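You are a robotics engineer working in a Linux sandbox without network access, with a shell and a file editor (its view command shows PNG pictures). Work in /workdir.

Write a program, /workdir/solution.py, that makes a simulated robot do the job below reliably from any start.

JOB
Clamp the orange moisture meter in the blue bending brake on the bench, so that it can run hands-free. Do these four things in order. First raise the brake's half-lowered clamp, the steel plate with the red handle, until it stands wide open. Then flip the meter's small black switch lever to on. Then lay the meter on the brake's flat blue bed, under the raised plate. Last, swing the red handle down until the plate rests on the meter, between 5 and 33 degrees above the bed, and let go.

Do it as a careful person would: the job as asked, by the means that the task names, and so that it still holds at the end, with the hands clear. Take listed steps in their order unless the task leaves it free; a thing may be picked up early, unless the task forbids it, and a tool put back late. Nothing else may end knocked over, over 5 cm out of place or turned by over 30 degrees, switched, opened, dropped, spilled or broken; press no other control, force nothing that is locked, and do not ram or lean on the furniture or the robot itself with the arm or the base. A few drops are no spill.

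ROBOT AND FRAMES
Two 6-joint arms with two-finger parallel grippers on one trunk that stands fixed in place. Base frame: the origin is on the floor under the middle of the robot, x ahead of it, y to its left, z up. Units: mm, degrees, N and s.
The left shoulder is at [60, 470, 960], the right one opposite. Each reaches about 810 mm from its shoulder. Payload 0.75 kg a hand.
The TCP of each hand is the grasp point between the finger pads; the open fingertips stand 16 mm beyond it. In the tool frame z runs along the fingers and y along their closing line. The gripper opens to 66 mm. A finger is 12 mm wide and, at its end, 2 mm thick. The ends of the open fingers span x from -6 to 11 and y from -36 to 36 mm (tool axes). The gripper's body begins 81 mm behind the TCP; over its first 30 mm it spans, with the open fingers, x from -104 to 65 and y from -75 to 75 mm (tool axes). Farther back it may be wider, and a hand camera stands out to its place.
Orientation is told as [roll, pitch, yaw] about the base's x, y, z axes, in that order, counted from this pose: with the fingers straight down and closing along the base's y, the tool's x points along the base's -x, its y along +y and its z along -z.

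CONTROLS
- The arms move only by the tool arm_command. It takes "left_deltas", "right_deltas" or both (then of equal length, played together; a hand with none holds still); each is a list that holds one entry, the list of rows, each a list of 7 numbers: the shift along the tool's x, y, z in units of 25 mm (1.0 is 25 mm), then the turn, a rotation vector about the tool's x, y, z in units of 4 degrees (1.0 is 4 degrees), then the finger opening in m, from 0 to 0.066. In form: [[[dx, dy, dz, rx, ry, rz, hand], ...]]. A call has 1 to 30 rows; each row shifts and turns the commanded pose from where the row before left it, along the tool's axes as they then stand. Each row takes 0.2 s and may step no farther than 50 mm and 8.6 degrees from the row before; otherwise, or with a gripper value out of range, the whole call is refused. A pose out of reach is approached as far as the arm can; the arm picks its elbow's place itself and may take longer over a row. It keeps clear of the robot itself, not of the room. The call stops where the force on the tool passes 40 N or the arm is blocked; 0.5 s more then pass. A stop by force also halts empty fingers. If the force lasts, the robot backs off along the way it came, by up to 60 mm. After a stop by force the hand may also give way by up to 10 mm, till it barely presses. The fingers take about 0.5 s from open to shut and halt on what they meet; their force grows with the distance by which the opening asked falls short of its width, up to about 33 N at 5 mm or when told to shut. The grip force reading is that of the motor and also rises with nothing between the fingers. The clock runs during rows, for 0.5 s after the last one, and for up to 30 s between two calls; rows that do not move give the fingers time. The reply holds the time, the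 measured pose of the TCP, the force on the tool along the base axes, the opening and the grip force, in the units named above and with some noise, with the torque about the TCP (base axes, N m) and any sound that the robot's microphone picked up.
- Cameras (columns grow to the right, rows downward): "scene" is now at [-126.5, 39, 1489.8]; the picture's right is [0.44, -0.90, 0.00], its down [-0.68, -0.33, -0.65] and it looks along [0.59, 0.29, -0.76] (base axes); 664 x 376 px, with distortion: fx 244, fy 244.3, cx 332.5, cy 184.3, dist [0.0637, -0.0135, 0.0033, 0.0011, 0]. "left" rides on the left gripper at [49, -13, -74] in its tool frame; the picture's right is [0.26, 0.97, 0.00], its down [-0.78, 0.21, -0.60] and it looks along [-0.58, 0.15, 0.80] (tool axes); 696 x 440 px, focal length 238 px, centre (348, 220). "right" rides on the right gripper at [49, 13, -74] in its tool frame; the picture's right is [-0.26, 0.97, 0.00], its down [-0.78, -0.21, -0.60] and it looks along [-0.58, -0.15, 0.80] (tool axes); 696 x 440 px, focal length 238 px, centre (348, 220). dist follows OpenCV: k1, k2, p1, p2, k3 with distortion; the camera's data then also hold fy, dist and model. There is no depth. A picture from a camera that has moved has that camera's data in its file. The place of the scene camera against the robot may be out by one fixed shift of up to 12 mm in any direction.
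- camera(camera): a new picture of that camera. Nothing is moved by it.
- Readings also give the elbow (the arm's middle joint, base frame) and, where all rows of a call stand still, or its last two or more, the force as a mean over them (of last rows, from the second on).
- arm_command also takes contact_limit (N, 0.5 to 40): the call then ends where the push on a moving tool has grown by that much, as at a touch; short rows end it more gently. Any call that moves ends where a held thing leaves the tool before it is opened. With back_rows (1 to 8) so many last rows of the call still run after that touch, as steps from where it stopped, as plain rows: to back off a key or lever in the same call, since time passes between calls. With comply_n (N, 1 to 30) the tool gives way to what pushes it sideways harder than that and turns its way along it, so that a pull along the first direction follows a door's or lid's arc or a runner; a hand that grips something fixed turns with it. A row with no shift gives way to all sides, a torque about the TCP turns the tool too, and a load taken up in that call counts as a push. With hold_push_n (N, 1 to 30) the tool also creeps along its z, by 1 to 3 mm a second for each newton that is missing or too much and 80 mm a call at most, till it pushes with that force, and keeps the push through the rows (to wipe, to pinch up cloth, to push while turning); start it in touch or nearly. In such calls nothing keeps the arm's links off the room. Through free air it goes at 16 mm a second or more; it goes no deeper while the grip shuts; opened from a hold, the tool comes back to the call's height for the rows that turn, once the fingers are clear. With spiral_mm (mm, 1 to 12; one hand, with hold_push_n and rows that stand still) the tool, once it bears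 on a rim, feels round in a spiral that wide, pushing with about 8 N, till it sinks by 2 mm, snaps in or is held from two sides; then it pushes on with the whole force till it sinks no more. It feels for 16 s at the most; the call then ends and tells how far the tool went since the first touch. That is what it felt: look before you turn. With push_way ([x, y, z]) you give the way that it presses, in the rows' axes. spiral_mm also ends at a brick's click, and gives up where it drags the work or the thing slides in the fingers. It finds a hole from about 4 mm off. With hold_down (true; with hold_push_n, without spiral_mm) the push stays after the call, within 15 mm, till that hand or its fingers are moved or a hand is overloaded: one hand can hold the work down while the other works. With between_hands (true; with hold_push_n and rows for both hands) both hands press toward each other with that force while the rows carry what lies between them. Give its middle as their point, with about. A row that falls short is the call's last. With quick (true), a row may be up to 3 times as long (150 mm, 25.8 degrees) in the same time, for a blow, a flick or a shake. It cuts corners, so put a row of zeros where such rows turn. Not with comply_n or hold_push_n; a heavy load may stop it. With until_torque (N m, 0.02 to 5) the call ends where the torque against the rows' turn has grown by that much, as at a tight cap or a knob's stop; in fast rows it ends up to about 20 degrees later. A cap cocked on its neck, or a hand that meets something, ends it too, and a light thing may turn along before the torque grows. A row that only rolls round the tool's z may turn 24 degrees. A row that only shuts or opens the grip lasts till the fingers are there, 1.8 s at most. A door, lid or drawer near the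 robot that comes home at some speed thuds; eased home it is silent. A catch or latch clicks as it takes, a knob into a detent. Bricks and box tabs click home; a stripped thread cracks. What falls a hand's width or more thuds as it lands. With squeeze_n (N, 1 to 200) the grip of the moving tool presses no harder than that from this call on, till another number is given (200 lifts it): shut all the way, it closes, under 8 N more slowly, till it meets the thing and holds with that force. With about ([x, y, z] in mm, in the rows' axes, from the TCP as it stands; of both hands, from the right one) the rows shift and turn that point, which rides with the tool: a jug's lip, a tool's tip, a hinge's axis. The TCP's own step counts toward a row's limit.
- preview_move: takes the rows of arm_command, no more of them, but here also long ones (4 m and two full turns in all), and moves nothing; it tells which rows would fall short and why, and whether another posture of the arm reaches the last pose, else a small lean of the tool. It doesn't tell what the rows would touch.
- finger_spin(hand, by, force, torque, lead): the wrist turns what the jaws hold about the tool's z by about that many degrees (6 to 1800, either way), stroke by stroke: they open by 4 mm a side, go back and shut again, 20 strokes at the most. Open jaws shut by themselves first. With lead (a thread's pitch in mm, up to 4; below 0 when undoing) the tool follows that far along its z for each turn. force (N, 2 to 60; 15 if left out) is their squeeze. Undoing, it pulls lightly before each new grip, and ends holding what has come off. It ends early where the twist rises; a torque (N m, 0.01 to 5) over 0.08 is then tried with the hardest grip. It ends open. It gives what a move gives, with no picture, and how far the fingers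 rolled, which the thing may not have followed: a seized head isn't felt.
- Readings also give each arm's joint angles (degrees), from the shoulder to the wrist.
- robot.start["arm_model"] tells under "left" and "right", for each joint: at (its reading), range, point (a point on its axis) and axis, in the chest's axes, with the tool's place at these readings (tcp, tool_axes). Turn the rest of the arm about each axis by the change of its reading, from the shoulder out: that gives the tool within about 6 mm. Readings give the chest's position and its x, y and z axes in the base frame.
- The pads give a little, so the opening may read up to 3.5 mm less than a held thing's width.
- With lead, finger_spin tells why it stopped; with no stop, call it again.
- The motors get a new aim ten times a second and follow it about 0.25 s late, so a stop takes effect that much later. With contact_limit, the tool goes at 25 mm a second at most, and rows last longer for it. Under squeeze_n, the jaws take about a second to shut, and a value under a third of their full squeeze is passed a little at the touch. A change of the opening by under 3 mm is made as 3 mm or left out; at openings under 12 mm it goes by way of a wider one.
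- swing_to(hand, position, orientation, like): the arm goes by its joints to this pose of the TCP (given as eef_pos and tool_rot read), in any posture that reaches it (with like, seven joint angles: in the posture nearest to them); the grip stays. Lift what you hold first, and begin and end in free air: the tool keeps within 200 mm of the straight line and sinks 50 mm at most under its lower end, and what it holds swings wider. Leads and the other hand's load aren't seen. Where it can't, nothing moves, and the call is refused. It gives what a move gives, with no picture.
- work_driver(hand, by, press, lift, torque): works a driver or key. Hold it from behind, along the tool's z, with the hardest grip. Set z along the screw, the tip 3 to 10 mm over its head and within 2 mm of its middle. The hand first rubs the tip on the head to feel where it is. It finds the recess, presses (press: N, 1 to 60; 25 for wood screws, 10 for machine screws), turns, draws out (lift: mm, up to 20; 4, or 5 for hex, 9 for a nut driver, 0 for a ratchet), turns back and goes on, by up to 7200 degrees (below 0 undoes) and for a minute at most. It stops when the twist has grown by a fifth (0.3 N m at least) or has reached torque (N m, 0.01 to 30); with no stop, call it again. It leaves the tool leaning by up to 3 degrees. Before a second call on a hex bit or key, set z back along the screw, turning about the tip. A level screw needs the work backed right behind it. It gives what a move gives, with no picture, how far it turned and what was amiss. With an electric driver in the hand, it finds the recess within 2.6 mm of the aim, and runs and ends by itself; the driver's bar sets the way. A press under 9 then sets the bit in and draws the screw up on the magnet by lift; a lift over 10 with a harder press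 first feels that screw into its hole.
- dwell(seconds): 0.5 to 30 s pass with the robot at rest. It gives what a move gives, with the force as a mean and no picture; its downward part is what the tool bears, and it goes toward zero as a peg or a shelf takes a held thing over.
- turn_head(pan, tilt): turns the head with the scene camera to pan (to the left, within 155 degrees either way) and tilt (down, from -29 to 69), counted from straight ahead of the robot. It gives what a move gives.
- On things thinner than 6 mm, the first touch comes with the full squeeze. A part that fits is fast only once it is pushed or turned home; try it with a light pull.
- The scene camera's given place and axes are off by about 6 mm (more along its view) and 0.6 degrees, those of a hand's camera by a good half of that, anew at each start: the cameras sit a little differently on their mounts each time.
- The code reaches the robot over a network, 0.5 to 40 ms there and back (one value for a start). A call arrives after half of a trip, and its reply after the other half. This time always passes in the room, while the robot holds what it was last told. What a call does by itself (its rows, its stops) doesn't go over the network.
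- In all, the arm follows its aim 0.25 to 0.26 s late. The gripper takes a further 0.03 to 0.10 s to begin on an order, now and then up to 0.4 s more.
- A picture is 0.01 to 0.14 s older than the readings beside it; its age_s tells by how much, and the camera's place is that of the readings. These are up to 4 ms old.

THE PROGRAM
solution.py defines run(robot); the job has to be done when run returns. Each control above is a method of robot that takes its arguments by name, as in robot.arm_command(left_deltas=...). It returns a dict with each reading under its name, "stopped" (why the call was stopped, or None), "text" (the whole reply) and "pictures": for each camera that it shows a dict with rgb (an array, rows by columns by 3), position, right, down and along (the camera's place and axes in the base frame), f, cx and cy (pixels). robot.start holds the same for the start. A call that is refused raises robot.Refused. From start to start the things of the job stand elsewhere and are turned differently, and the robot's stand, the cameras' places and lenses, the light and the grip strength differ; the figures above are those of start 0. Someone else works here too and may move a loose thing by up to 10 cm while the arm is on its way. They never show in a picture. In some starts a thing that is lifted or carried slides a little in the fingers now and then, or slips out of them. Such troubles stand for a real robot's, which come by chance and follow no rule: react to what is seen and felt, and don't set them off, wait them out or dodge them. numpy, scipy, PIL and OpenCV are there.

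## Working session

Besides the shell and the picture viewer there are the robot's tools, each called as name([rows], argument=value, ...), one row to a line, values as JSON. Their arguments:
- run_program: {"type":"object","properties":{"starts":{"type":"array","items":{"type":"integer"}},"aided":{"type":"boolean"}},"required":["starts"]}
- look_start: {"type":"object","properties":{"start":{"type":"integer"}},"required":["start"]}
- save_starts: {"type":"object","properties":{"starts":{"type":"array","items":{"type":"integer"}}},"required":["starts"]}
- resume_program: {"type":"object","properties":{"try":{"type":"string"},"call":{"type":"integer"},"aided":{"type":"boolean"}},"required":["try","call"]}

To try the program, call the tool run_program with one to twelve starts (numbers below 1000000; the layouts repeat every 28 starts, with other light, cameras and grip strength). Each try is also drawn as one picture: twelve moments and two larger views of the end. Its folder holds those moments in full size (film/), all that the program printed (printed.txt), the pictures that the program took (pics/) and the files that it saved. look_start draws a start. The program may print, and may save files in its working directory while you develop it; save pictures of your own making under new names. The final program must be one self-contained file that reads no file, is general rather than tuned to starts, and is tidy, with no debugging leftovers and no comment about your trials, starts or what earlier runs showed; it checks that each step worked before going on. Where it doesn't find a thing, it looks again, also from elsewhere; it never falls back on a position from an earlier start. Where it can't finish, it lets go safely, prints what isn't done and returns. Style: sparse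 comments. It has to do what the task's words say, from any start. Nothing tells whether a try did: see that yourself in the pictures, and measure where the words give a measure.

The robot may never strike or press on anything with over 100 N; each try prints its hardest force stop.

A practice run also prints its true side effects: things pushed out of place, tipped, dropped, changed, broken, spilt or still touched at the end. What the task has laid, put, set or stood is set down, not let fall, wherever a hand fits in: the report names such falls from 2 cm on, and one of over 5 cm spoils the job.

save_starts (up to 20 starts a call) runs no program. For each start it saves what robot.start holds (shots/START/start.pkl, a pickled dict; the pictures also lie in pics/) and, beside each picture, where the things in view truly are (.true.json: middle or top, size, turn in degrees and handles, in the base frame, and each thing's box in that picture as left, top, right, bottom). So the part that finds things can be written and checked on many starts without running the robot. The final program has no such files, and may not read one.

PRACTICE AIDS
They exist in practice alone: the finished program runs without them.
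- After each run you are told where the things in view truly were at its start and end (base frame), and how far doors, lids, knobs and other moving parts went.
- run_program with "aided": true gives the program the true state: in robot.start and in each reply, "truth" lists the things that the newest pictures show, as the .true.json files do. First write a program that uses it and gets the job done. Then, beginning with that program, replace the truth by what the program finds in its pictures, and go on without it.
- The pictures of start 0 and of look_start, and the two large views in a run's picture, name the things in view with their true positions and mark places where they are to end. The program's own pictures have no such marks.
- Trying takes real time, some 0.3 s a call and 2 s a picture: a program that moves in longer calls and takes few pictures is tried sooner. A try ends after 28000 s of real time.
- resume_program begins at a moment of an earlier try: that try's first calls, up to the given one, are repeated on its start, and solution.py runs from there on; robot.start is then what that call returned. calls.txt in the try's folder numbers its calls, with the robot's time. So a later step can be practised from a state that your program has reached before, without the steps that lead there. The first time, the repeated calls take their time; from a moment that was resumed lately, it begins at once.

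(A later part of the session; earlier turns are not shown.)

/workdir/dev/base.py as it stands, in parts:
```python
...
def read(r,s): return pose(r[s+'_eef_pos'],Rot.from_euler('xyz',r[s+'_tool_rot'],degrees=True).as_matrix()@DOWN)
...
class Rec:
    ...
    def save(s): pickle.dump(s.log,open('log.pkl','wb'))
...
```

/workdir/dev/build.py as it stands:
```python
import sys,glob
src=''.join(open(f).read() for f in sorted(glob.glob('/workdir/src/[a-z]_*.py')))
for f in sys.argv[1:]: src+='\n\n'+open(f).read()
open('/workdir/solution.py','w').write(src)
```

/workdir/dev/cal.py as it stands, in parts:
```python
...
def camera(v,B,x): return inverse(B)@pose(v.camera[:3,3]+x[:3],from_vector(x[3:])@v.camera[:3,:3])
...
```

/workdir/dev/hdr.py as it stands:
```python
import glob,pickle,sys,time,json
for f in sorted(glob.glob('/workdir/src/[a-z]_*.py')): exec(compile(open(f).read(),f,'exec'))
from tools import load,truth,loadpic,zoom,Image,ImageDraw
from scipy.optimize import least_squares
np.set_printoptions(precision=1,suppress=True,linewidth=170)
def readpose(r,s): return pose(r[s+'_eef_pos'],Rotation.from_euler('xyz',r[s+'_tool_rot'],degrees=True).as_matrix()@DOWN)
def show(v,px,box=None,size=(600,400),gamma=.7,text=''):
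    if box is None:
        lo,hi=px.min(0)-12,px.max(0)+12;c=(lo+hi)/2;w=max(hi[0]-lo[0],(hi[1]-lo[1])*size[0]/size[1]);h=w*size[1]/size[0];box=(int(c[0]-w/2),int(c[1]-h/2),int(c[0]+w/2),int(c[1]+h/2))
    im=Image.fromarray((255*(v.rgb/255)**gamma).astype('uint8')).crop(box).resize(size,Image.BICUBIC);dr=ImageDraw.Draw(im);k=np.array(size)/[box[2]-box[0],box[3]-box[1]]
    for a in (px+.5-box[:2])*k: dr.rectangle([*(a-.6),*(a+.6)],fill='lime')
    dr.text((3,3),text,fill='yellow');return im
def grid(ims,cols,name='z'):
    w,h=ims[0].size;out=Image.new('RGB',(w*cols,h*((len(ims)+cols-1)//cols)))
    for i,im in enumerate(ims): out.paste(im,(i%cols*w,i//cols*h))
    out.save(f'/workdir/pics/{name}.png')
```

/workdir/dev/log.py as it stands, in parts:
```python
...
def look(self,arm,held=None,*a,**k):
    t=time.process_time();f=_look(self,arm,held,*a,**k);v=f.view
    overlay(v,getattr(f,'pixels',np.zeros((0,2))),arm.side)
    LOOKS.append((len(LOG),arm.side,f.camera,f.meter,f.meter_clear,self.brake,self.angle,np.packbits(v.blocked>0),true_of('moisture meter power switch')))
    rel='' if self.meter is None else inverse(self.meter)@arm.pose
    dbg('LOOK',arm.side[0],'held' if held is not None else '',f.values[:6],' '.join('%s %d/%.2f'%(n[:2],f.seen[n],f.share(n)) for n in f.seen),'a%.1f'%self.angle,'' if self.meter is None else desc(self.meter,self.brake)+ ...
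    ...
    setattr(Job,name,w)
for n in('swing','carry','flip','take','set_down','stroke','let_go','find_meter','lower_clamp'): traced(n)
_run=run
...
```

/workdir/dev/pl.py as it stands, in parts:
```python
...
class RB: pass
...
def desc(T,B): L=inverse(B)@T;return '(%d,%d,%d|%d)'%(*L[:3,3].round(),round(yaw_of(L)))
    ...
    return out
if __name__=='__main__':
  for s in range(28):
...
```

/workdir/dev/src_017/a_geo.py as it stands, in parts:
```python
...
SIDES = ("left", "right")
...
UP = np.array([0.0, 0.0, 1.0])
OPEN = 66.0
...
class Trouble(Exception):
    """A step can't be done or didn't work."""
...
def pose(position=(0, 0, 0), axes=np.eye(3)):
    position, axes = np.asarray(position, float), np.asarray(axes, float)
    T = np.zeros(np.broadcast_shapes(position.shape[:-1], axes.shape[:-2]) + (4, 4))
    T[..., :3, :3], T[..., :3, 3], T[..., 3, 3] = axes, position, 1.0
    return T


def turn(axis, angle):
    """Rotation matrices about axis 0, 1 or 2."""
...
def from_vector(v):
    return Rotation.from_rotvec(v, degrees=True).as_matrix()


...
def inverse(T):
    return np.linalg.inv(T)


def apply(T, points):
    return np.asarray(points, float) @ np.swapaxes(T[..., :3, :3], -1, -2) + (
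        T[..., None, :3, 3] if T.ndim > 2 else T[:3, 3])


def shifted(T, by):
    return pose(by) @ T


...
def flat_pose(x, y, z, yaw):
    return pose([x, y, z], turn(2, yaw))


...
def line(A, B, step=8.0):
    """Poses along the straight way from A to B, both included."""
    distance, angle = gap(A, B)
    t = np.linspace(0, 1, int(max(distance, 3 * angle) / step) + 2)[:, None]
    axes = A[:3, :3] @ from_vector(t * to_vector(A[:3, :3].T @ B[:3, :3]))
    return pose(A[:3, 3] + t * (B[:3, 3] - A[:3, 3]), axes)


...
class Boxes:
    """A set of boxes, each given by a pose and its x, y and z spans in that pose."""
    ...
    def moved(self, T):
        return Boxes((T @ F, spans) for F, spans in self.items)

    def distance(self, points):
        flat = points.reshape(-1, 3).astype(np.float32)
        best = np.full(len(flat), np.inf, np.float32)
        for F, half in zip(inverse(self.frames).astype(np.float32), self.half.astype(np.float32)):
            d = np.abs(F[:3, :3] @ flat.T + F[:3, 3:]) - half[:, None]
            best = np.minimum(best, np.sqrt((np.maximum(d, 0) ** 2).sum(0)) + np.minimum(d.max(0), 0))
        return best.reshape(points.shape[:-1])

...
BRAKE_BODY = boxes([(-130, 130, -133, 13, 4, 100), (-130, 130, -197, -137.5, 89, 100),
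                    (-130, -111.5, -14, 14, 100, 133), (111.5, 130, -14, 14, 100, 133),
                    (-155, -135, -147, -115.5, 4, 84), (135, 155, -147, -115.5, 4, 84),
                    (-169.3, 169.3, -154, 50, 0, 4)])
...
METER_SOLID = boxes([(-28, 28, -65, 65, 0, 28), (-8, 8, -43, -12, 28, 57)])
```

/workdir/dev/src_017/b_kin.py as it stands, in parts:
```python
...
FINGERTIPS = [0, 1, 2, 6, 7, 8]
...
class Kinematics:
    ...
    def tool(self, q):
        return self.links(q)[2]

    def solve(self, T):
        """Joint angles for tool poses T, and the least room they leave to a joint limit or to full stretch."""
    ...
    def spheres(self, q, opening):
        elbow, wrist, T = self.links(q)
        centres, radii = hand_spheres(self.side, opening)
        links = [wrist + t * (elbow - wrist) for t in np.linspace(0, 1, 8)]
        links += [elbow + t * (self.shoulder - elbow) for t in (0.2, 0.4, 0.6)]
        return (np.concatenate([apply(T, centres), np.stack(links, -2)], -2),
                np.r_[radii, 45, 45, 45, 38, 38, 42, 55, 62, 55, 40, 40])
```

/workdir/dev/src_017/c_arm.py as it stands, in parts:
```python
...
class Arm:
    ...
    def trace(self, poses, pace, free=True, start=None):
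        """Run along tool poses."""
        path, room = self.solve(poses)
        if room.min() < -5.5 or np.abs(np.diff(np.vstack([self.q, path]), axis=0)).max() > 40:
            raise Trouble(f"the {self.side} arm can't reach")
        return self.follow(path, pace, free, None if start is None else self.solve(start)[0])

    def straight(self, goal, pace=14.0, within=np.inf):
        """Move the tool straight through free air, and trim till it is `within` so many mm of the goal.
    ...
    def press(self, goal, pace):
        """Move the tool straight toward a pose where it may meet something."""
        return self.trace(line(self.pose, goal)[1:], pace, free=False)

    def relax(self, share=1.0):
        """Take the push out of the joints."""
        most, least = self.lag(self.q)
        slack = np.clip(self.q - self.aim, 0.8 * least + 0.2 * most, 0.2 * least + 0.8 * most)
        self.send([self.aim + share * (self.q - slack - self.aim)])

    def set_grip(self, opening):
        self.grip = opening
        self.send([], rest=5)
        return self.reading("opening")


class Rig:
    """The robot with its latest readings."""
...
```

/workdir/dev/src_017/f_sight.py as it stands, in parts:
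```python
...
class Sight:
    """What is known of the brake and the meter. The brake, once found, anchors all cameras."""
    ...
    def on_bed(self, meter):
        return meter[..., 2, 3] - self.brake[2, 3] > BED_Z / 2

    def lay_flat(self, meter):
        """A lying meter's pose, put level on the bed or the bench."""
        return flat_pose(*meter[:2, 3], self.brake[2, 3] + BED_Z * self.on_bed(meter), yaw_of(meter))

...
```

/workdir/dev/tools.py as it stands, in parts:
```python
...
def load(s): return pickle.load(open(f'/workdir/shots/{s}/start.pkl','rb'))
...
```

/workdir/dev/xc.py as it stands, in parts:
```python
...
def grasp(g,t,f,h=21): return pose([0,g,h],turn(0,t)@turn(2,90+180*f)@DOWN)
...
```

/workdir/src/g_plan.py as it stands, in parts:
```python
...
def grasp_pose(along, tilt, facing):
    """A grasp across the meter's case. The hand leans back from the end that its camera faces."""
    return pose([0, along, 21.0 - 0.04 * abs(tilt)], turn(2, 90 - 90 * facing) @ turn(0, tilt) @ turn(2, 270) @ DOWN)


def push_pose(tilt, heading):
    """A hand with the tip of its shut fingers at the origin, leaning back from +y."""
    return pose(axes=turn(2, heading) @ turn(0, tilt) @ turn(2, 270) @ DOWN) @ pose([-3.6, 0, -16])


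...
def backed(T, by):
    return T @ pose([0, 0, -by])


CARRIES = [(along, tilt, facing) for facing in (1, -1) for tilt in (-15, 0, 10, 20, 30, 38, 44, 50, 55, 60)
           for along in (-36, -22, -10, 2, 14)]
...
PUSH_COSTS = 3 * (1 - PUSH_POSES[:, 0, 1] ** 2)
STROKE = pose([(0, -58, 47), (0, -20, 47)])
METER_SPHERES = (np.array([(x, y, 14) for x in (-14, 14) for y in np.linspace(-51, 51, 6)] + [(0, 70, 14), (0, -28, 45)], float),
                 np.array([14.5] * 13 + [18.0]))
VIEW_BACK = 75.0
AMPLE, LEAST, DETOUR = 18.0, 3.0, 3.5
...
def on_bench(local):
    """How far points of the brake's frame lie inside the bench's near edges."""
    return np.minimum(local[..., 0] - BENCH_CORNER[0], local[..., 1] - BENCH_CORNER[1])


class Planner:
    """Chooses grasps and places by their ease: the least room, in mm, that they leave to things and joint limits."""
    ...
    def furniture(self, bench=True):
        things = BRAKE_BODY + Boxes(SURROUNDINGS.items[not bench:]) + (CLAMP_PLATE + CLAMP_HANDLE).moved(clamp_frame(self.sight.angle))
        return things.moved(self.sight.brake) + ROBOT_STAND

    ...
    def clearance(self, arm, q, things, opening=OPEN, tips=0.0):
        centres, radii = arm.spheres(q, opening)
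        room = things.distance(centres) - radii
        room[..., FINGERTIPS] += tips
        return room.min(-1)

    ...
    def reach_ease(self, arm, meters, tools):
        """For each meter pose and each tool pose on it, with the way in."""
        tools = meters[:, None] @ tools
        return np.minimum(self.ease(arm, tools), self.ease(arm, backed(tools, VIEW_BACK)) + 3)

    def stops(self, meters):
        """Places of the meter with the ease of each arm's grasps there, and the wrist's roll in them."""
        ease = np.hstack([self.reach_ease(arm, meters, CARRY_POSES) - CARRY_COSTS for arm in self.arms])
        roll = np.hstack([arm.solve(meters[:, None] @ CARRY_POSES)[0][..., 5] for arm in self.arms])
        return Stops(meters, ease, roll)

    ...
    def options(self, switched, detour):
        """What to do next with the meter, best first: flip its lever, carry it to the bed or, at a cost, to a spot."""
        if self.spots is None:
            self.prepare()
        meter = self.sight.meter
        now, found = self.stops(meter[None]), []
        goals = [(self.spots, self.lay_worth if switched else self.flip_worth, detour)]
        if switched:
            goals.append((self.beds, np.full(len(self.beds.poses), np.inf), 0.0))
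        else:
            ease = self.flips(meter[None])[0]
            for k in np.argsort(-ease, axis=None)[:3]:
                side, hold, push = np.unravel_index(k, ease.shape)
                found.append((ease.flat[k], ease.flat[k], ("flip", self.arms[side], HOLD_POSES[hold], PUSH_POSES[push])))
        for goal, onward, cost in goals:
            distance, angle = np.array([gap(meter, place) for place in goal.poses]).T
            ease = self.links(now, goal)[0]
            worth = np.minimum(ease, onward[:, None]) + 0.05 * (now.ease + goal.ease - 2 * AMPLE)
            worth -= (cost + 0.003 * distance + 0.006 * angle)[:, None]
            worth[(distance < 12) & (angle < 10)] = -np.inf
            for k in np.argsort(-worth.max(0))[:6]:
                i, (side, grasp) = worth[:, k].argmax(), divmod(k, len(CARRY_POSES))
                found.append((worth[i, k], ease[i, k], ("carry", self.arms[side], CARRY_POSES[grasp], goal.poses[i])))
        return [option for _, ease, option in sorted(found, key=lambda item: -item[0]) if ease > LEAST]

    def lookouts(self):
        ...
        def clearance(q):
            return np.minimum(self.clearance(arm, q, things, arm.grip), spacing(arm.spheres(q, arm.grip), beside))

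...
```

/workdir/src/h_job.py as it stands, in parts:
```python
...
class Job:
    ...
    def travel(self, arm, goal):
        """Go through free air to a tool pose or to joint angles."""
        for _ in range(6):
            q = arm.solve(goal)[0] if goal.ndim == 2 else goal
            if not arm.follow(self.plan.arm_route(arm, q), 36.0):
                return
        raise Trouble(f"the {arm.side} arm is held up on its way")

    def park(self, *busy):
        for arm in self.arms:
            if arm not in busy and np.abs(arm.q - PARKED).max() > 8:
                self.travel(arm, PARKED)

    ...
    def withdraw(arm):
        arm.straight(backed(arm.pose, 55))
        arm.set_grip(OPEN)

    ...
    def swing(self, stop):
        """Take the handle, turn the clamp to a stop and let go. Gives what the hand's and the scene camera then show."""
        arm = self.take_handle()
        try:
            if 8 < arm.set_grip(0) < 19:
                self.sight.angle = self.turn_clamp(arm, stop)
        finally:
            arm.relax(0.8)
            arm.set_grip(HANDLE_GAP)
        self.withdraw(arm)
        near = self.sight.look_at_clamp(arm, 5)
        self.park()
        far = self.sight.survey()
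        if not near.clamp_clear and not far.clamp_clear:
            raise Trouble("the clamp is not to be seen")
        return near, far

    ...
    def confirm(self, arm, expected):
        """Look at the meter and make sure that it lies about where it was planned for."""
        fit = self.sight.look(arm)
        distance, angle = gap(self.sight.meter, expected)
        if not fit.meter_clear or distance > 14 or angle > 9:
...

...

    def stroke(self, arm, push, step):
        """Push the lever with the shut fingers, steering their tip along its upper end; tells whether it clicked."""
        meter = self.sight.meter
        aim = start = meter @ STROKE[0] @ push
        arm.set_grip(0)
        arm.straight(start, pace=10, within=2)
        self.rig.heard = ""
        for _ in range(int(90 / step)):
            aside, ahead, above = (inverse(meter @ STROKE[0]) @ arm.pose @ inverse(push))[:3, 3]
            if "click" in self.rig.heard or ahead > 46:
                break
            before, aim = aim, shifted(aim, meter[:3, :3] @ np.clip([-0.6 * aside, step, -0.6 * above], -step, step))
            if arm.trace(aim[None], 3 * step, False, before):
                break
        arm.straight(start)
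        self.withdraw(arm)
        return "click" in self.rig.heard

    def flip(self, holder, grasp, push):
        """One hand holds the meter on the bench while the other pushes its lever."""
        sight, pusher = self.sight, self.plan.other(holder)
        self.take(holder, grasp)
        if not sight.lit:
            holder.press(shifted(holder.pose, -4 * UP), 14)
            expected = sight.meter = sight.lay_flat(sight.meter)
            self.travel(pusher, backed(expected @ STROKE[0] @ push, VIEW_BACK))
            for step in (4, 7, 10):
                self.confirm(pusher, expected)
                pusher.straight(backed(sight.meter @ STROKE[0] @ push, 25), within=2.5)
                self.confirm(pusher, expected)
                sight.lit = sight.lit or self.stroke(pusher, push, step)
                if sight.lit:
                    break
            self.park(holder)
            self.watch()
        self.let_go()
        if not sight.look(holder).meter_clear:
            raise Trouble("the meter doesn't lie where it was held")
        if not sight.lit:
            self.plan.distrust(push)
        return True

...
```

```bash
cd /workdir/dev; cat > mc2.py <<'E'
exec(open('pl.py').read().split("if __name__")[0])
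res=pickle.load(open('mc.pkl','rb'));bad=[r for r in res if not r[5]]+[(16,(570.,235.),-82.2,-238.4,-102.2,0,0)]
def gp(along,tilt,facing,roll): 
    G=grasp_pose(along*facing,tilt,facing);return pose(G[:3,3],turn(1,roll)@G[:3,:3])
fams={'base':[(a,t,f,0) for a,t,f in CARRIES],
'wide':[(a,t,f,0) for f in(1,-1) for t in range(-60,81,5) for a in(-52,-44,-36,-22,-10,2,14,30,44,52)],
'r10':[(a,t,f,r) for f in(1,-1) for t in range(-60,81,10) for a in(-48,-36,-22,-10,2,14,30,48) for r in(-10,10)],
'r20':[(a,t,f,r) for f in(1,-1) for t in range(-60,81,10) for a in(-48,-36,-22,-10,2,14,30,48) for r in(-20,20)]}
GP={k:np.array([gp(*g) for g in v]) for k,v in fams.items()}
r=RB();r.start=load(0);rig=Rig(r);S=Sight(rig);P=Planner(rig,S);S.angle=85
for b in bad:
    S.brake=flat_pose(*b[1],860,0);M=S.brake@flat_pose(b[2],b[3],0,b[4]);o='%d %d,%d (%.0f,%.0f|%.0f)'%(b[0],*b[1],*b[2:5])
    for k in fams:
        e=np.array([P.reach_ease(a,M[None],GP[k])[0] for a in P.arms]);i,j=np.unravel_index(e.argmax(),e.shape);a=P.arms[i];q,room=a.solve(M@GP[k][j])
        o+=' | %s%s %.0f'%(a.side[0],str(fams[k][j]).replace(' ',''),e.max())
        if k=='wide':
            c,rad=a.spheres(q,OPEN);d=P.furniture().distance(c)-rad;d[FINGERTIPS]+=16;o+=' room%.0f sph%d=%.0f'%(room,d.argmin(),d.min())
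    print(o)
E
python3 mc2.py
```

```text
6 570,235 (-81,-210|-105) | r(-36,55,1,0) -5 | r(-52,55,1,0) -3 room-0 sph4=-23 | r(-22,70,1,10) -3 | r(2,0,1,20) -5
6 570,235 (-107,-213|-105) | r(2,38,1,0) -4 | r(-22,70,1,0) -1 room-0 sph21=-50 | l(-48,50,1,10) -1 | l(-36,20,1,20) 2
6 570,235 (-77,-202|-105) | l(-36,-15,-1,0) -11 | l(30,15,1,0) -6 room-1 sph12=-19 | l(30,10,1,-10) -5 | r(14,10,1,20) -4
8 570,235 (-97,-214|83) | l(-36,50,-1,0) -7 | l(-52,45,-1,0) 1 room29 sph4=1 | l(-48,40,-1,-10) 1 | r(-48,20,-1,-20) 7
8 570,235 (-111,-214|83) | l(-36,44,-1,0) 0 | l(-52,45,-1,0) 11 room30 sph3=11 | l(-48,40,-1,-10) 11 | r(-48,10,-1,-20) 8
8 570,235 (-101,-222|83) | l(-36,44,-1,0) 1 | l(-52,45,-1,0) 9 room28 sph4=9 | l(-48,40,-1,-10) 10 | r(-48,20,-1,-20) 7
10 570,235 (-110,-234|-114) | r(-10,55,1,0) -2 | r(-10,55,1,0) -2 room-0 sph21=-17 | l(30,-40,-1,10) 1 | r(-48,0,-1,20) 9
10 570,235 (-125,-207|-114) | l(-36,44,1,0) -10 | l(-52,50,1,0) -0 room14 sph3=-0 | l(-48,50,1,10) -3 | l(-48,50,1,-20) -0
10 570,235 (-100,-240|-114) | r(14,55,1,0) -3 | r(14,55,1,0) -3 room-0 sph16=-18 | l(30,-50,-1,10) 3 | r(-36,0,-1,20) 9
11 570,235 (-111,-240|64) | r(2,55,-1,0) -2 | l(-52,50,-1,0) -2 room13 sph21=-2 | l(-22,40,-1,-10) 5 | r(-48,0,1,-20) 10
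11 570,235 (-138,-208|64) | l(-36,50,-1,0) -3 | l(-52,50,-1,0) 11 room13 sph3=11 | l(-48,50,-1,-10) 8 | l(48,-30,1,-20) 6
16 570,235 (-58,-235|-102) | r(-22,30,1,0) -7 | l(-52,40,1,0) -5 room24 sph16=-5 | l(48,-50,-1,10) -4 | r(48,-60,-1,20) -2
16 570,235 (-104,-224|-102) | l(-36,44,1,0) -3 | l(-52,45,1,0) 5 room27 sph4=5 | l(-48,40,1,10) 6 | r(48,-20,-1,20) 8
16 570,235 (-82,-227|-102) | l(-10,-15,-1,0) -6 | l(-52,50,1,0) -4 room26 sph21=-4 | l(-48,30,1,10) 1 | l(48,-40,-1,20) 4
16 570,235 (-100,-229|-102) | l(-36,44,1,0) -1 | l(-52,45,1,0) 4 room28 sph4=4 | l(48,-40,-1,10) 8 | r(-48,20,1,20) 7
27 570,185 (-83,-231|-110) | l(-36,38,1,0) -11 | l(-36,15,1,0) -6 room-1 sph5=-14 | l(-36,40,1,10) -4 | r(-48,0,-1,20) 6
27 570,185 (-130,-202|-110) | l(-36,55,1,0) -6 | l(-52,50,1,0) 9 room22 sph3=9 | l(-48,50,1,10) 6 | l(48,-40,-1,20) 4
27 570,185 (-133,-215|-110) | l(-36,50,1,0) 4 | l(-52,50,1,0) 14 room24 sph3=14 | l(-48,40,1,10) 11 | r(-48,10,1,20) 8
27 570,185 (-90,-243|-110) | l(-36,38,1,0) -1 | l(44,-40,-1,0) -0 room19 sph11=-0 | l(-48,40,1,10) 5 | r(-48,0,-1,20) 10
13 620,235 (-66,-222|76) | l(-22,20,-1,0) -8 | l(-36,15,-1,0) -8 room-2 sph12=-18 | r(-36,60,-1,-10) -3 | l(48,-50,1,-20) -3
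13 620,235 (-62,-200|76) | l(2,20,-1,0) -11 | l(-22,15,-1,0) -6 room-1 sph13=-19 | l(-22,10,-1,10) -5 | r(30,-50,1,-20) -3
13 620,235 (-95,-221|76) | l(14,-15,1,0) -6 | r(52,-55,1,0) -3 room-1 sph10=-8 | r(-10,-60,1,-10) -2 | l(48,-30,1,-20) 6
13 620,235 (-47,-244|76) | r(-36,60,-1,0) -9 | r(52,-60,1,0) -5 room-2 sph15=-8 | r(-10,60,-1,-10) -2 | r(48,-60,1,-20) -3
13 620,235 (-100,-221|76) | r(-36,60,-1,0) -4 | r(52,-60,1,0) -2 room-0 sph20=-6 | r(-22,70,-1,-10) -1 | r(-48,20,-1,-20) 7
13 620,235 (-48,-254|76) | r(-36,50,-1,0) -3 | r(30,-60,1,0) -2 room-0 sph15=-18 | r(48,-60,1,-10) -4 | r(-22,-30,1,-20) 3
16 570,235 (-82,-238|-102) | l(-36,44,1,0) 1 | l(-52,45,1,0) 3 room27 sph5=3 | l(-48,40,1,10) 10 | l(48,-40,-1,20) 4
```

```bash
cd /workdir; ls dev; tail -30 runs/015_start21/solution.py; sed -n 25,40p runs/018_start100/calls.txt | cut -c1-150; grep -n "n 1 \|n 2 " runs/018_start101/dbg.txt | head -30
```

```text
ba.pkl
ba.py
base.py
build.py
c1.py
cal.pkl
cal.py
cal2.py
disp.pkl
dp.py
dq.py
dr.py
drop.py
ds.py
dt.py
e1.py
e2.py
f1.py
f2.py
f3.py
feat.pkl
hdr.py
jk.py
jl.py
jm.py
jp.py
jq.py
kin.py
lagrows.pkl
lk.py
log.py
m2.py
m3.py
mc.pkl
mc.py
mc2.py
p1.py
pl.py
pl_before.txt
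pl_new.txt
plot.py
pm.py
rt.py
s.sh
s1.py
s2.py
seq.pkl
sheet.py
src_010
src_011
src_017
st.py
study.py
t.py
tools.py
wr.py
x1.py
x2.py
xc.py
WAY=(10,-50,50)
import numpy as np
from scipy.spatial.transform import Rotation
def run(robot):
    s=robot.start;R=Rotation.from_euler('xyz',s['left_tool_rot'],degrees=True).as_matrix()@np.diag([-1.,1,-1])
    d=R.T@np.array(WAY,float)/25/20
    r=robot.arm_command(left_deltas=[[[*d,0,0,0,0.0]]*20])
    print(r['stopped'],r['left_eef_pos'],r['left_opening'])
    robot.dwell(seconds=1.5)
    for t in robot.camera(camera='left').get('truth',[]):
        if t['name']=='moisture meter': print(t)
25 55.4 s camera
26 67.0 s arm_command
27 68.7 s arm_command
28 68.7 s camera
29 78.2 s arm_command
30 80.7 s arm_command
31 80.8 s camera
32 83.6 s camera
33 86.3 s camera
34 89.1 s camera
35 91.8 s camera
36 94.7 s camera
15:15   l n 1 t 32.6 at [ 494.5  261.3 1067.6] F [ 22 -17   1] o 12.2 
16:16   l n 2 t 33.6 at [ 494.3  262.5 1067.5] F [ 22 -20   1] o 12.2 
17:17   l n 1 t 34.3 at [ 494.4  262.4 1067.4] F [ 16 -16   2] o 12.2 
45:40   r n 1 t 78.9 at [366.9 -11.1 878.2] F [-3 -4  1] o 55.3 
62:55   l n 1 t 106.3 at [368.4  41.6 879. ] F [  7 -13  16] o 55.3 
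70:62   r n 1 t 118.9 at [367.6 -60.6 913.6] F [-12 -11   1] o 0.0 
71:63   r n 1 t 119.6 at [366.9 -57.3 913. ] F [-10 -11   2] o 0.0 
72:64   r n 1 t 120.3 at [366.7 -53.6 913.5] F [-10 -11   2] o 0.0 
73:65   r n 1 t 121.1 at [368.  -52.3 910.8] F [-11 -14   0] o 0.0 
74:66   r n 1 t 121.8 at [369.4 -51.2 909.4] F [-11 -18  -1] o 0.0 
75:67   r n 1 t 122.6 at [368.3 -49.4 909.6] F [-10 -21  -2] o 0.0 
76:68   r n 1 t 123.4 at [368.8 -44.  914. ] F [ -9 -20   0] o 0.0 
77:69   r n 1 t 124.1 at [362.  -33.  919.5] F [-10 -11   2] o 0.0  heard=click
84:75   l n 1 t 135.8 at [371.7  44.2 879. ] F [ 1 -4  7] o 55.3 
116:104   r n 2 t 186.6 at [525.7  77.5 978.7] F [ -5  -4 -10] o 55.3 
118:106   r n 2 t 187.8 at [526.1  78.6 979.1] F [-3 -3  4] o 55.3 
121:108   r n 1 t 188.8 at [526.6  79.  978.9] F [-10  -9  -3] o 55.3 
139:124   l n 2 t 227.4 at [ 490.3  167.7 1033.6] F [-18  22   2] o 10.8 
140:125   l n 1 t 228.2 at [ 490.3  167.7 1033.6] F [-9  5  2] o 10.8 
```

View /workdir/runs/018_start100/fit_028_left.jpg

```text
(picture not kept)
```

```bash
cd /workdir; grep LOOK runs/018_start103/dbg.txt | cut -c1-200 | sed -n 4,14p; python3 - <<'E'
from PIL import Image
import glob
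fs=sorted(glob.glob('/workdir/runs/018_start103/pics/*.png'));print([f.split('/')[-1] for f in fs][:24])
sel=[f for f in fs if 'scene' not in f][5:11]
out=Image.new('RGB',(696*2,440*3))
for i,f in enumerate(sel): out.paste(Image.open(f),(i%2*696,i//2*440))
out.save('/workdir/pics/z.png')
E
```

```text
28 LOOK l  [ 6.7 -2.8 -5.2 -1.1  0.2 -2.2] be 103/0.77 br 133/0.69 cl 0/0.00 me 137/0.84 di 68/0.89 a84.8 (-157.9,-239.7,0.0|107.5) tcp [-4.3 29.9 77. ] t-29  off 
31 LOOK l  [ 0.3 -0.2  0.1 -0.2  0.3 -0.2] be 96/0.79 br 119/0.71 cl 0/0.00 me 169/0.81 di 85/0.93 a84.8 (-157.9,-239.8,0.0|107.4) tcp [ 1.3 10.  45.2] t-30  off 
34 LOOK l held [ 0.4 -0.1  0.5  0.2 -0.   0. ] be 75/0.77 br 72/0.66 cl 0/0.00 me 149/0.60 di 109/0.91 a84.8 (-157.4,-240.6,0.7|107.4) tcp [-0.  -2.3 18.6] t-30  off 
36 LOOK l held [-0.1 -0.9 -1.9  0.8 -0.9 -0.3] be 69/0.75 br 81/0.56 cl 0/0.00 me 152/0.53 di 109/0.86 a84.8 (-174.8,-233.8,9.8|80.7) tcp [-0.1 -2.4 18.6] t-30  off 
38 LOOK l held [-1.3 -0.3 -2.9  0.2 -0.6 -0.8] be 52/0.65 br 43/0.59 cl 0/0.00 me 151/0.47 di 109/0.82 a84.8 (-198.2,-225.3,11.9|48.7) tcp [-0.1 -2.3 18.6] t-30   
40 LOOK l held [-0.5 -0.2 -0.5 -0.1  0.  -0.1] be 54/0.68 br 36/0.59 cl 0/0.00 me 151/0.50 di 109/0.84 a84.8 (-200.9,-225.4,15.6|44.8) tcp [-0.1 -2.3 18.6] t-30   
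42 LOOK l held [-0.  -0.1  0.2  0.1  0.  -0. ] be 55/0.69 br 22/0.67 cl 0/0.00 me 149/0.48 di 109/0.82 a84.8 (-199.5,-224.4,5.1|44.9) tcp [-0.1 -2.3 18.6] t-30   
44 LOOK l held [-0.   0.3 -0.1  0.   0.1  0. ] be 55/0.69 br 19/0.70 cl 0/0.00 me 151/0.47 di 110/0.81 a84.8 (-199.1,-224.5,1.4|44.9) tcp [-0.1 -2.2 18.5] t-31   
49 LOOK l  [-0.2  0.7 -0.2 -0.7 -0.5  0.4] be 112/0.79 br 134/0.57 cl 0/0.00 me 129/0.75 di 65/0.90 a84.8 (-199.0,-224.7,0.0|45.1) tcp [ 1.1 36.  83.5] t-31  off 
51 LOOK l  [ 3.1  2.  -0.3 -0.9  1.7  0.1] be 109/0.70 br 164/0.72 cl 0/0.00 me 103/0.79 di 66/0.83 a84.8 (-198.0,-224.0,0.0|45.2) tcp [ 2.9 72.4 85.2] t-30  off 
54 LOOK l  [-2.1 -1.2  0.6  0.6 -1.1 -0.1] be 97/0.76 br 112/0.52 cl 0/0.00 me 130/0.81 di 89/0.92 a84.8 (-198.8,-224.6,0.0|45.2) tcp [-1.  50.1 46. ] t-30   
['000_left.png', '000_right.png', '000_scene.png', '001_scene.png', '002_scene.png', '009_left.png', '011_left.png', '027_left.png', '031_scene.png', '032_scene.png', '036_left.png', '039_left.png', '043_left.png', '046_left.png', '048_left.png', '051_left.png', '053_left.png', '055_left.png', '061_left.png', '064_left.png', '067_left.png', '071_left.png', '075_right.png', '078_right.png']
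```

View /workdir/pics/z.png

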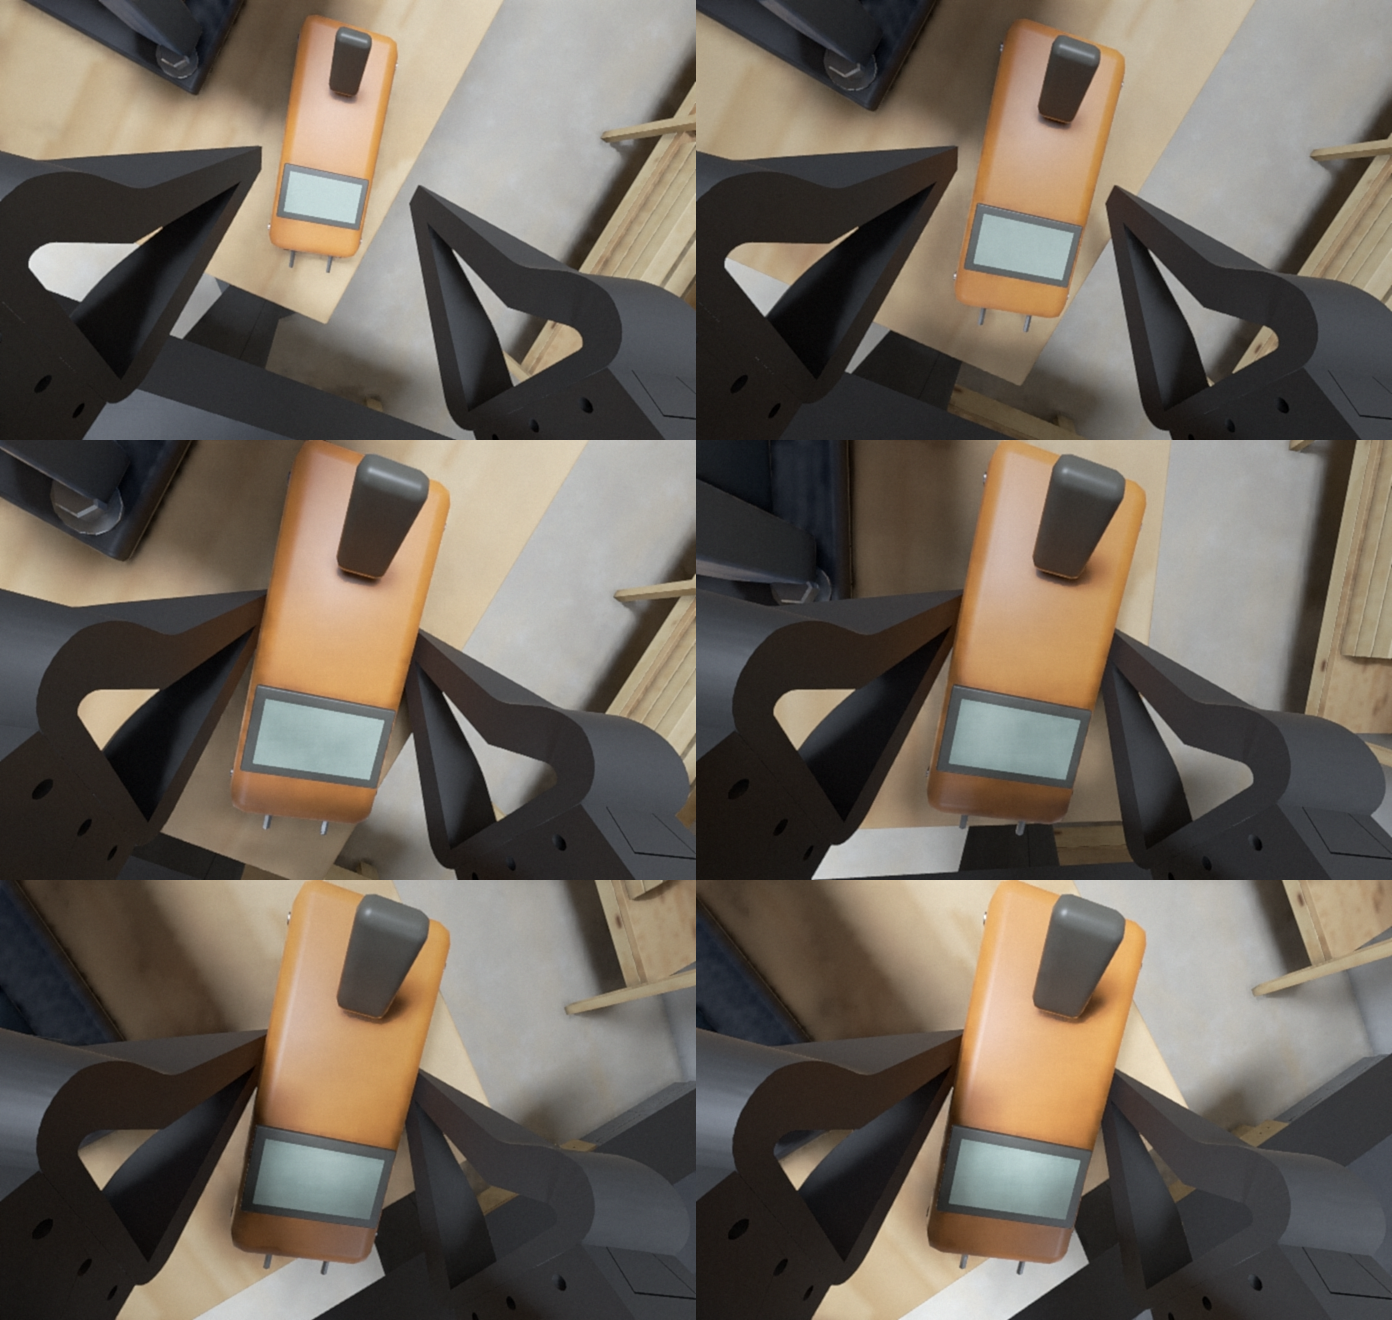

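```bash
cd /workdir; python3 - <<'E'
p='src/g_plan.py';s=open(p).read()
s=s.replace('''STROKE = pose([(0, -58, 47), (0, -20, 47)])
''','''STROKE = pose([(0, -58, 47), (0, -20, 47)])
TOUCH_POSES = np.array([push_pose(tilt, heading) for tilt in range(10, 61, 10) for heading in range(-120, 61, 15)])
BARE_TOP = np.array([0, 1, 28.0])
''')
s=s.replace('''        return [option for _, ease, option in sorted(found, key=lambda item: -item[0]) if ease > LEAST]
''','''        yield from (option for _, ease, option in sorted(found, key=lambda item: -item[0]) if ease > LEAST)
        if not self.sight.on_bed(meter):
            yield from self.slides(meter)

    def slides(self, meter):
        """The best way to draw the meter under a fingertip to where there is room for a grasp."""
        brake = self.sight.brake
        x, y = np.mgrid[-120:121:15, -90:91:15].reshape(2, -1)
        shifts = np.c_[x, y, 0 * x] @ brake[:3, :3].T
        ways = shifted(meter, np.linspace(0, 1, 6)[:, None, None] * shifts)
        body = apply(inverse(brake) @ ways, METER_SPHERES[0])
        room = np.minimum(BRAKE_BODY.distance(body) - METER_SPHERES[1], on_bench(body)).min(2)
        goals = ways[-1, (room >= np.minimum(room[0] - 1, 12)).all(0) & (room[-1] > 12) & (np.hypot(x, y) > 20)]
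        if not len(goals):
            return
        worth = self.stops(goals).ease.max(1) - 0.03 * np.linalg.norm(goals[:, :3, 3] - meter[:3, 3], axis=1)
        touches = pose(BARE_TOP, meter[:3, :3].T @ brake[:3, :3]) @ TOUCH_POSES
        lever, table = Boxes(METER_SOLID.items[1:]).moved(meter), []
        for arm in self.arms:
            start = np.min([self.ease(arm, meter @ touches, 0.0), self.ease(arm, backed(meter @ touches, 25)),
                            self.ease(arm, backed(meter @ touches, VIEW_BACK)),
                            self.clearance(arm, arm.solve(meter @ touches)[0], lever, 0.0) + 4], 0)
            ease = np.minimum(start, self.ease(arm, goals[:, None] @ touches, 0.0))
            table.append(np.where(ease > LEAST, ease + worth[:, None], -np.inf))
        side, goal, touch = np.unravel_index(np.argmax(table), np.shape(table))
        if table[side][goal, touch] > -np.inf:
            yield "slide", self.arms[side], touches[touch], goals[goal]
''')
s=s.replace('''"""What to do next with the meter, best first: flip its lever, carry it to the bed or, at a cost, to a spot."""''','''"""What to do next with the meter, best first: flip its lever, carry it to the bed or a spot, or else slide it."""''')
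open(p,'w').write(s)
p='src/h_job.py';s=open(p).read()
s=s.replace('''    def stroke(self, arm, push, step):''','''    def point(self, arm, touch, expected):
        """Bring a hand close to a pose on the meter and shut its fingers."""
        self.confirm(arm, expected)
        arm.straight(backed(self.sight.meter @ touch, 25), within=2.5)
        self.confirm(arm, expected)
        arm.set_grip(0)

    def slide(self, arm, touch, goal):
        """Rest the shut fingers on the case and draw it along the bench."""
        sight, expected = self.sight, self.sight.meter
        self.park(arm)
        self.travel(arm, backed(expected @ touch, VIEW_BACK))
        self.point(arm, touch, expected)
        arm.straight(shifted(sight.meter @ touch, 5 * UP), pace=10, within=2)
        start, end = (shifted(meter @ touch, -9 * UP) for meter in (sight.meter, goal))
        if not arm.press(start, 5):
            arm.trace(line(start, end)[1:], 7, False, start)
        sight.meter = sight.lay_flat(arm.pose @ inverse(touch))
        arm.relax()
        arm.straight(shifted(arm.pose, 8 * UP), pace=7)
        self.withdraw(arm)
        if not sight.look(arm).meter_clear:
            raise Trouble("the meter doesn't lie where it was drawn")
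        return True

    def stroke(self, arm, push, step):''')
s=s.replace('''        arm.set_grip(0)
        arm.straight(start, pace=10, within=2)
''','''        arm.straight(start, pace=10, within=2)
''')
s=s.replace('''                self.confirm(pusher, expected)
                pusher.straight(backed(sight.meter @ STROKE[0] @ push, 25), within=2.5)
                self.confirm(pusher, expected)
                sight.lit = sight.lit or self.stroke(pusher, push, step)
                if sight.lit:
                    break
''','''                self.point(pusher, STROKE[0] @ push, expected)
                sight.lit = sight.lit or self.stroke(pusher, push, step)
                self.withdraw(pusher)
                if sight.lit:
                    break
''')
s=s.replace('''        arm.straight(start)
        self.withdraw(arm)
        return "click" in self.rig.heard''','''        arm.straight(start)
        return "click" in self.rig.heard''')
open(p,'w').write(s)
p='dev/log.py';s=open(p).read()
s=s.replace("'carry','flip',","'carry','slide','flip',")
open(p,'w').write(s)
E
cd dev; cat > mc3.py <<'E'
exec(open('pl.py').read().split("if __name__")[0])
res=pickle.load(open('mc.pkl','rb'));bad=[r for r in res if not r[5]]+[(16,(570.,235.),-82.2,-238.4,-102.2,0,0)]
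r=RB();r.start=load(0);rig=Rig(r);S=Sight(rig);P=Planner(rig,S);S.angle=85
for b in bad:
    S.brake=flat_pose(*b[1],860,0);M=S.meter=S.brake@flat_pose(b[2],b[3],0,b[4]);o='%d %d,%d (%.0f,%.0f|%.0f)'%(b[0],*b[1],*b[2:5]);t=time.time()
    for _,arm,touch,goal in P.slides(M):
        z=(M@touch)[:3,2];o+=' %s tilt%.0f head%.0f > %s ease %.0f/%.0f next %.0f q%s'%(arm.side[0],np.degrees(np.arccos(-z[2])),np.degrees(np.arctan2(-z[0],z[1])),desc(goal,S.brake),P.ease(arm,(M@touch)[None],0.)[0],P.ease(arm,(goal@touch)[None],0.)[0],P.stops(goal[None]).ease.max(),arm.solve(M@touch)[0].round())
    print(o,'%.1fs'%(time.time()-t))
E
python3 mc3.py
```

```text
6 570,235 (-81,-210|-105) r tilt60 head-0 > (-141,-255,0|-105) ease 18/18 next 17 q[35. 46. 70. 72. 48. 81.] 0.2s
6 570,235 (-107,-213|-105) r tilt60 head15 > (-152,-243,0|-105) ease 18/18 next 17 q[34. 51. 61. 66. 63. 79.] 0.1s
6 570,235 (-77,-202|-105) r tilt60 head-0 > (-137,-247,0|-105) ease 18/18 next 17 q[36. 48. 66. 71. 48. 83.] 0.2s
8 570,235 (-97,-214|83) r tilt40 head-60 > (-127,-244,0|83) ease 16/18 next 17 q[  55.   38.   74.  -29.   35. -136.] 0.2s
8 570,235 (-111,-214|83) l tilt40 head-75 > (-126,-244,0|83) ease 16/17 next 17 q[ 62.  47.  57. -41.  71. -91.] 0.2s
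8 570,235 (-101,-222|83) l tilt40 head-75 > (-131,-237,0|83) ease 15/18 next 17 q[ 61.  50.  50. -41.  73. -94.] 0.2s
10 570,235 (-110,-234|-114) r tilt60 head15 > (-155,-249,0|-114) ease 18/18 next 17 q[33. 48. 67. 67. 63. 76.] 0.1s
10 570,235 (-125,-207|-114) r tilt60 head15 > (-170,-237,0|-114) ease 18/18 next 17 q[36. 48. 66. 68. 61. 77.] 0.1s
10 570,235 (-100,-240|-114) r tilt60 head15 > (-160,-240,0|-114) ease 18/18 next 17 q[32. 49. 65. 67. 65. 76.] 0.2s
11 570,235 (-111,-240|64) l tilt40 head-90 > (-171,-240,0|64) ease 18/18 next 17 q[  62.   44.   62.  -41.   60. -101.] 0.1s
11 570,235 (-138,-208|64) l tilt50 head-90 > (-168,-238,0|64) ease 17/18 next 17 q[ 65.  36.  83. -60.  54. -81.] 0.1s
16 570,235 (-58,-235|-102) r tilt60 head-0 > (-133,-250,0|-102) ease 18/18 next 17 q[32. 47. 67. 70. 51. 81.] 0.2s
16 570,235 (-104,-224|-102) r tilt60 head15 > (-134,-254,0|-102) ease 18/18 next 17 q[33. 50. 63. 66. 64. 78.] 0.2s
16 570,235 (-82,-227|-102) r tilt60 head15 > (-127,-257,0|-102) ease 15/18 next 17 q[32. 54. 55. 65. 67. 81.] 0.2s
16 570,235 (-100,-229|-102) r tilt60 head15 > (-130,-244,0|-102) ease 18/18 next 17 q[33. 50. 62. 66. 64. 78.] 0.2s
27 570,185 (-83,-231|-110) r tilt60 head15 > (-143,-246,0|-110) ease 18/18 next 17 q[27. 48. 67. 66. 68. 73.] 0.2s
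27 570,185 (-130,-202|-110) r tilt50 head30 > (-175,-217,0|-110) ease 18/18 next 17 q[34. 50. 55. 52. 77. 80.] 0.2s
27 570,185 (-133,-215|-110) r tilt60 head30 > (-163,-230,0|-110) ease 18/18 next 17 q[30. 50. 62. 62. 79. 71.] 0.1s
27 570,185 (-90,-243|-110) r tilt50 head30 > (-150,-243,0|-110) ease 15/18 next 17 q[28. 54. 48. 50. 84. 79.] 0.2s
13 620,235 (-66,-222|76) r tilt40 head-30 > (-141,-252,0|76) ease 18/18 next 17 q[ 40.  48.  55.  19.  41. 150.] 0.1s
13 620,235 (-62,-200|76) r tilt40 head-30 > (-137,-245,0|76) ease 15/18 next 17 q[ 42.  53.  45.  16.  45. 154.] 0.1s
13 620,235 (-95,-221|76) r tilt40 head-60 > (-140,-251,0|76) ease 18/18 next 17 q[  50.   43.   64.  -22.   37. -146.] 0.1s
13 620,235 (-47,-244|76) r tilt40 head-60 > (-137,-244,0|76) ease 15/18 next 17 q[  45.   47.   56.  -16.   39. -156.] 0.1s
13 620,235 (-100,-221|76) r tilt40 head-75 > (-130,-251,0|76) ease 14/18 next 17 q[  54.   47.   57.  -33.   48. -125.] 0.1s
13 620,235 (-48,-254|76) r tilt40 head-60 > (-138,-254,0|76) ease 18/18 next 17 q[  44.   45.   60.  -16.   37. -156.] 0.1s
16 570,235 (-82,-238|-102) r tilt60 head15 > (-127,-253,0|-102) ease 17/18 next 17 q[31. 52. 58. 65. 67. 79.] 0.2s
```

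```bash
cd /workdir; python3 - <<'E'
p='src/g_plan.py';s=open(p).read()
s=s.replace("table.append(np.where(ease > LEAST, ease + worth[:, None], -np.inf))","table.append(np.where(ease > LEAST, ease + worth[:, None] - 4 * touches[:, 2, 2], -np.inf))")
open(p,'w').write(s)
E
cat > dev/shim.py <<'E'
"""usage: shim.py RUN CALL -> dev/_shim.py (resume support: arm model, start pictures, commanded pose)"""
import os,sys
os.chdir('/workdir/dev');run_,n=sys.argv[1],int(sys.argv[2])
exec(open('hdr.py').read())
st=load(int(run_.split('start')[1])%28)
class RB: start=st
rig=Rig(RB);L=pickle.load(open(f'/workdir/runs/{run_}/log.pkl','rb'))[:n]
T={s:a.kin.tool(a.aim) for s,a in rig.arms.items()}
for name,kw,r in L:
    if name!='arm_command': continue
    s='left' if 'left_deltas' in kw else 'right'
    for row in kw[s+'_deltas'][0]: T[s]=T[s]@pose(np.array(row[:3])*25,from_vector(np.array(row[3:6])*4))
    if r['stopped']:
        for s in SIDES: T[s]=rig.arms[s].kin.tool(np.delete(r[s+'_joint angles'],2))
aims={s:rig.arms[s].kin.solve(T[s])[0].round(2).tolist() for s in SIDES};print(aims,[L[-1][2][s+'_joint angles'] for s in SIDES])
open('_shim.py','w').write(f'''
_init=Job.__init__
def init(self,robot):
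    robot.start['arm_model']={st['arm_model']!r}
    robot.start['pictures']={{s:robot.camera(camera=s)['pictures'][s] for s in SIDES}}
    _init(self,robot)
    for s,a in {aims!r}.items(): self.rig.arms[s].aim=np.array(a)
Job.__init__=init
''')
E
python3 dev/shim.py 018_start100 31; python3 dev/build.py dev/log.py dev/_shim.py
```

```text
Traceback (most recent call last):
  File "/workdir/dev/shim.py", line 15, in <module>
    aims={s:rig.arms[s].kin.solve(T[s])[0].round(2).tolist() for s in SIDES};print(aims,[L[-1][2][s+'_joint angles'] for s in SIDES])
                                                                                         ~~~~~~~~^^^^^^^^^^^^^^^^^^^
KeyError: 'left_joint angles'
Traceback (most recent call last):
  File "/workdir/dev/build.py", line 3, in <module>
    for f in sys.argv[1:]: src+='\n\n'+open(f).read()
                                       ~~~~^^^
FileNotFoundError: [Errno 2] No such file or directory: 'dev/_shim.py'
```

resume_program(try="018_start100", call=31, aided=true)

```text
start 100: the program crashed; ended at 81 s after 0 calls; force stops 0; side effects: none; picture: runs/019_start100/film.png
truly, at the start (base frame, mm): flashing brake clamp middle [570.0, 170.0, 1035.0], turned to 35.0 degrees (shut 0.0, open 85.0); moisture meter power switch middle [383.0, 32.0, 904.0], turned to -0.0 degrees (shut 0.0, open 50.0); moisture meter middle [423.0, 24.0, 874.0], turned -102.0 degrees; flashing brake bed top [570.0, 105.0, 960.0], turned 0.0 degrees; emergency light cord middle [565.0, 413.0, 1117.0]; anchors tilt bin middle [487.0, 267.0, 1321.0], turned to -0.0 degrees (shut 0.0, open 42.0); duct fan wheel middle [577.0, 620.0, 960.0], turned to -0.0 degrees (shut 0.0, open 360.0); barb tees tilt bin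 middle [612.0, 267.0, 1321.0], turned to -0.0 degrees (shut 0.0, open 42.0)
truly, at the end (base frame, mm): flashing brake clamp middle [570.0, 234.0, 1066.0], turned to 85.0 degrees (shut 0.0, open 85.0); moisture meter power switch middle [453.0, 4.0, 904.0], turned to -0.0 degrees (shut 0.0, open 50.0); moisture meter middle [493.0, -4.0, 874.0], turned -102.0 degrees; flashing brake bed top [570.0, 105.0, 960.0], turned 0.0 degrees; anchors tilt bin middle [487.0, 267.0, 1321.0], turned to -0.0 degrees (shut 0.0, open 42.0); emergency light cord middle [565.0, 413.0, 1117.0]
truly, parts that move: flashing brake clamp turns from 0 (shut) to 85 (open) degrees: 35 at the start, 34.9 to 85 on the way, 85 at the end; moisture meter power switch turns from 0 (shut) to 50 (open) degrees: -0 at the start, -0 to -0 on the way, -0 at the end; anchors tilt bin turns from 0 (shut) to 42 (open) degrees: -0 at the start, -0 to -0 on the way, -0 at the end; duct fan wheel turns from 0 (shut) to 360 (open) degrees: -0 at the start, -0 to -0 on the way, -0 at the end; barb tees tilt bin turns from 0 (shut) to 42 (open) degrees: -0 at the start, -0 to -0 on the way, -0 at the end; flashing brake apron lever turns from 0 (shut) to 92 (open) degrees: -0 at the start, -0 to -0 on the way, -0 at the end; clamps tilt bin turns from 0 (shut) to 42 (open) degrees: -0 at the start, -0 to -0 on the way, -0 at the end
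Traceback (most recent call last):
  File "solution.py", line 1592, in run
    try: _run(robot)
         ~~~~^^^^^^^
  File "solution.py", line 1526, in run
    job = Job(robot)
  File "solution.py", line 1167, in __init__
    self.sight.calibrate(arm, robot.start["pictures"][arm.side])
                              ~~~~~~~~~~~~~~~~~~~~~~~^^^^^^^^^^
KeyError: 'left'
```

```bash
cd /workdir; sed -i "s/\[L\[-1\]\[2\]\[s+'_joint angles'\] for s in SIDES\]/[[r for n_,_,r in L if n_=='arm_command'][-1][s+'_joint angles'] for s in SIDES]/" dev/shim.py; python3 dev/shim.py 018_start100 31 && python3 dev/build.py dev/log.py dev/_shim.py && echo built
```

```text
{'left': [25.12, -44.6, 109.99, 0.22, 99.61, -0.22], 'right': [25.12, -45.98, 109.98, 0.55, 99.65, 0.15]} [[24.3, -45.1, 0.0, 109.5, 0.5, 99.6, -0.6], [26.3, -46.2, 0.0, 110.3, -0.2, 99.4, 1.2]]
built
```

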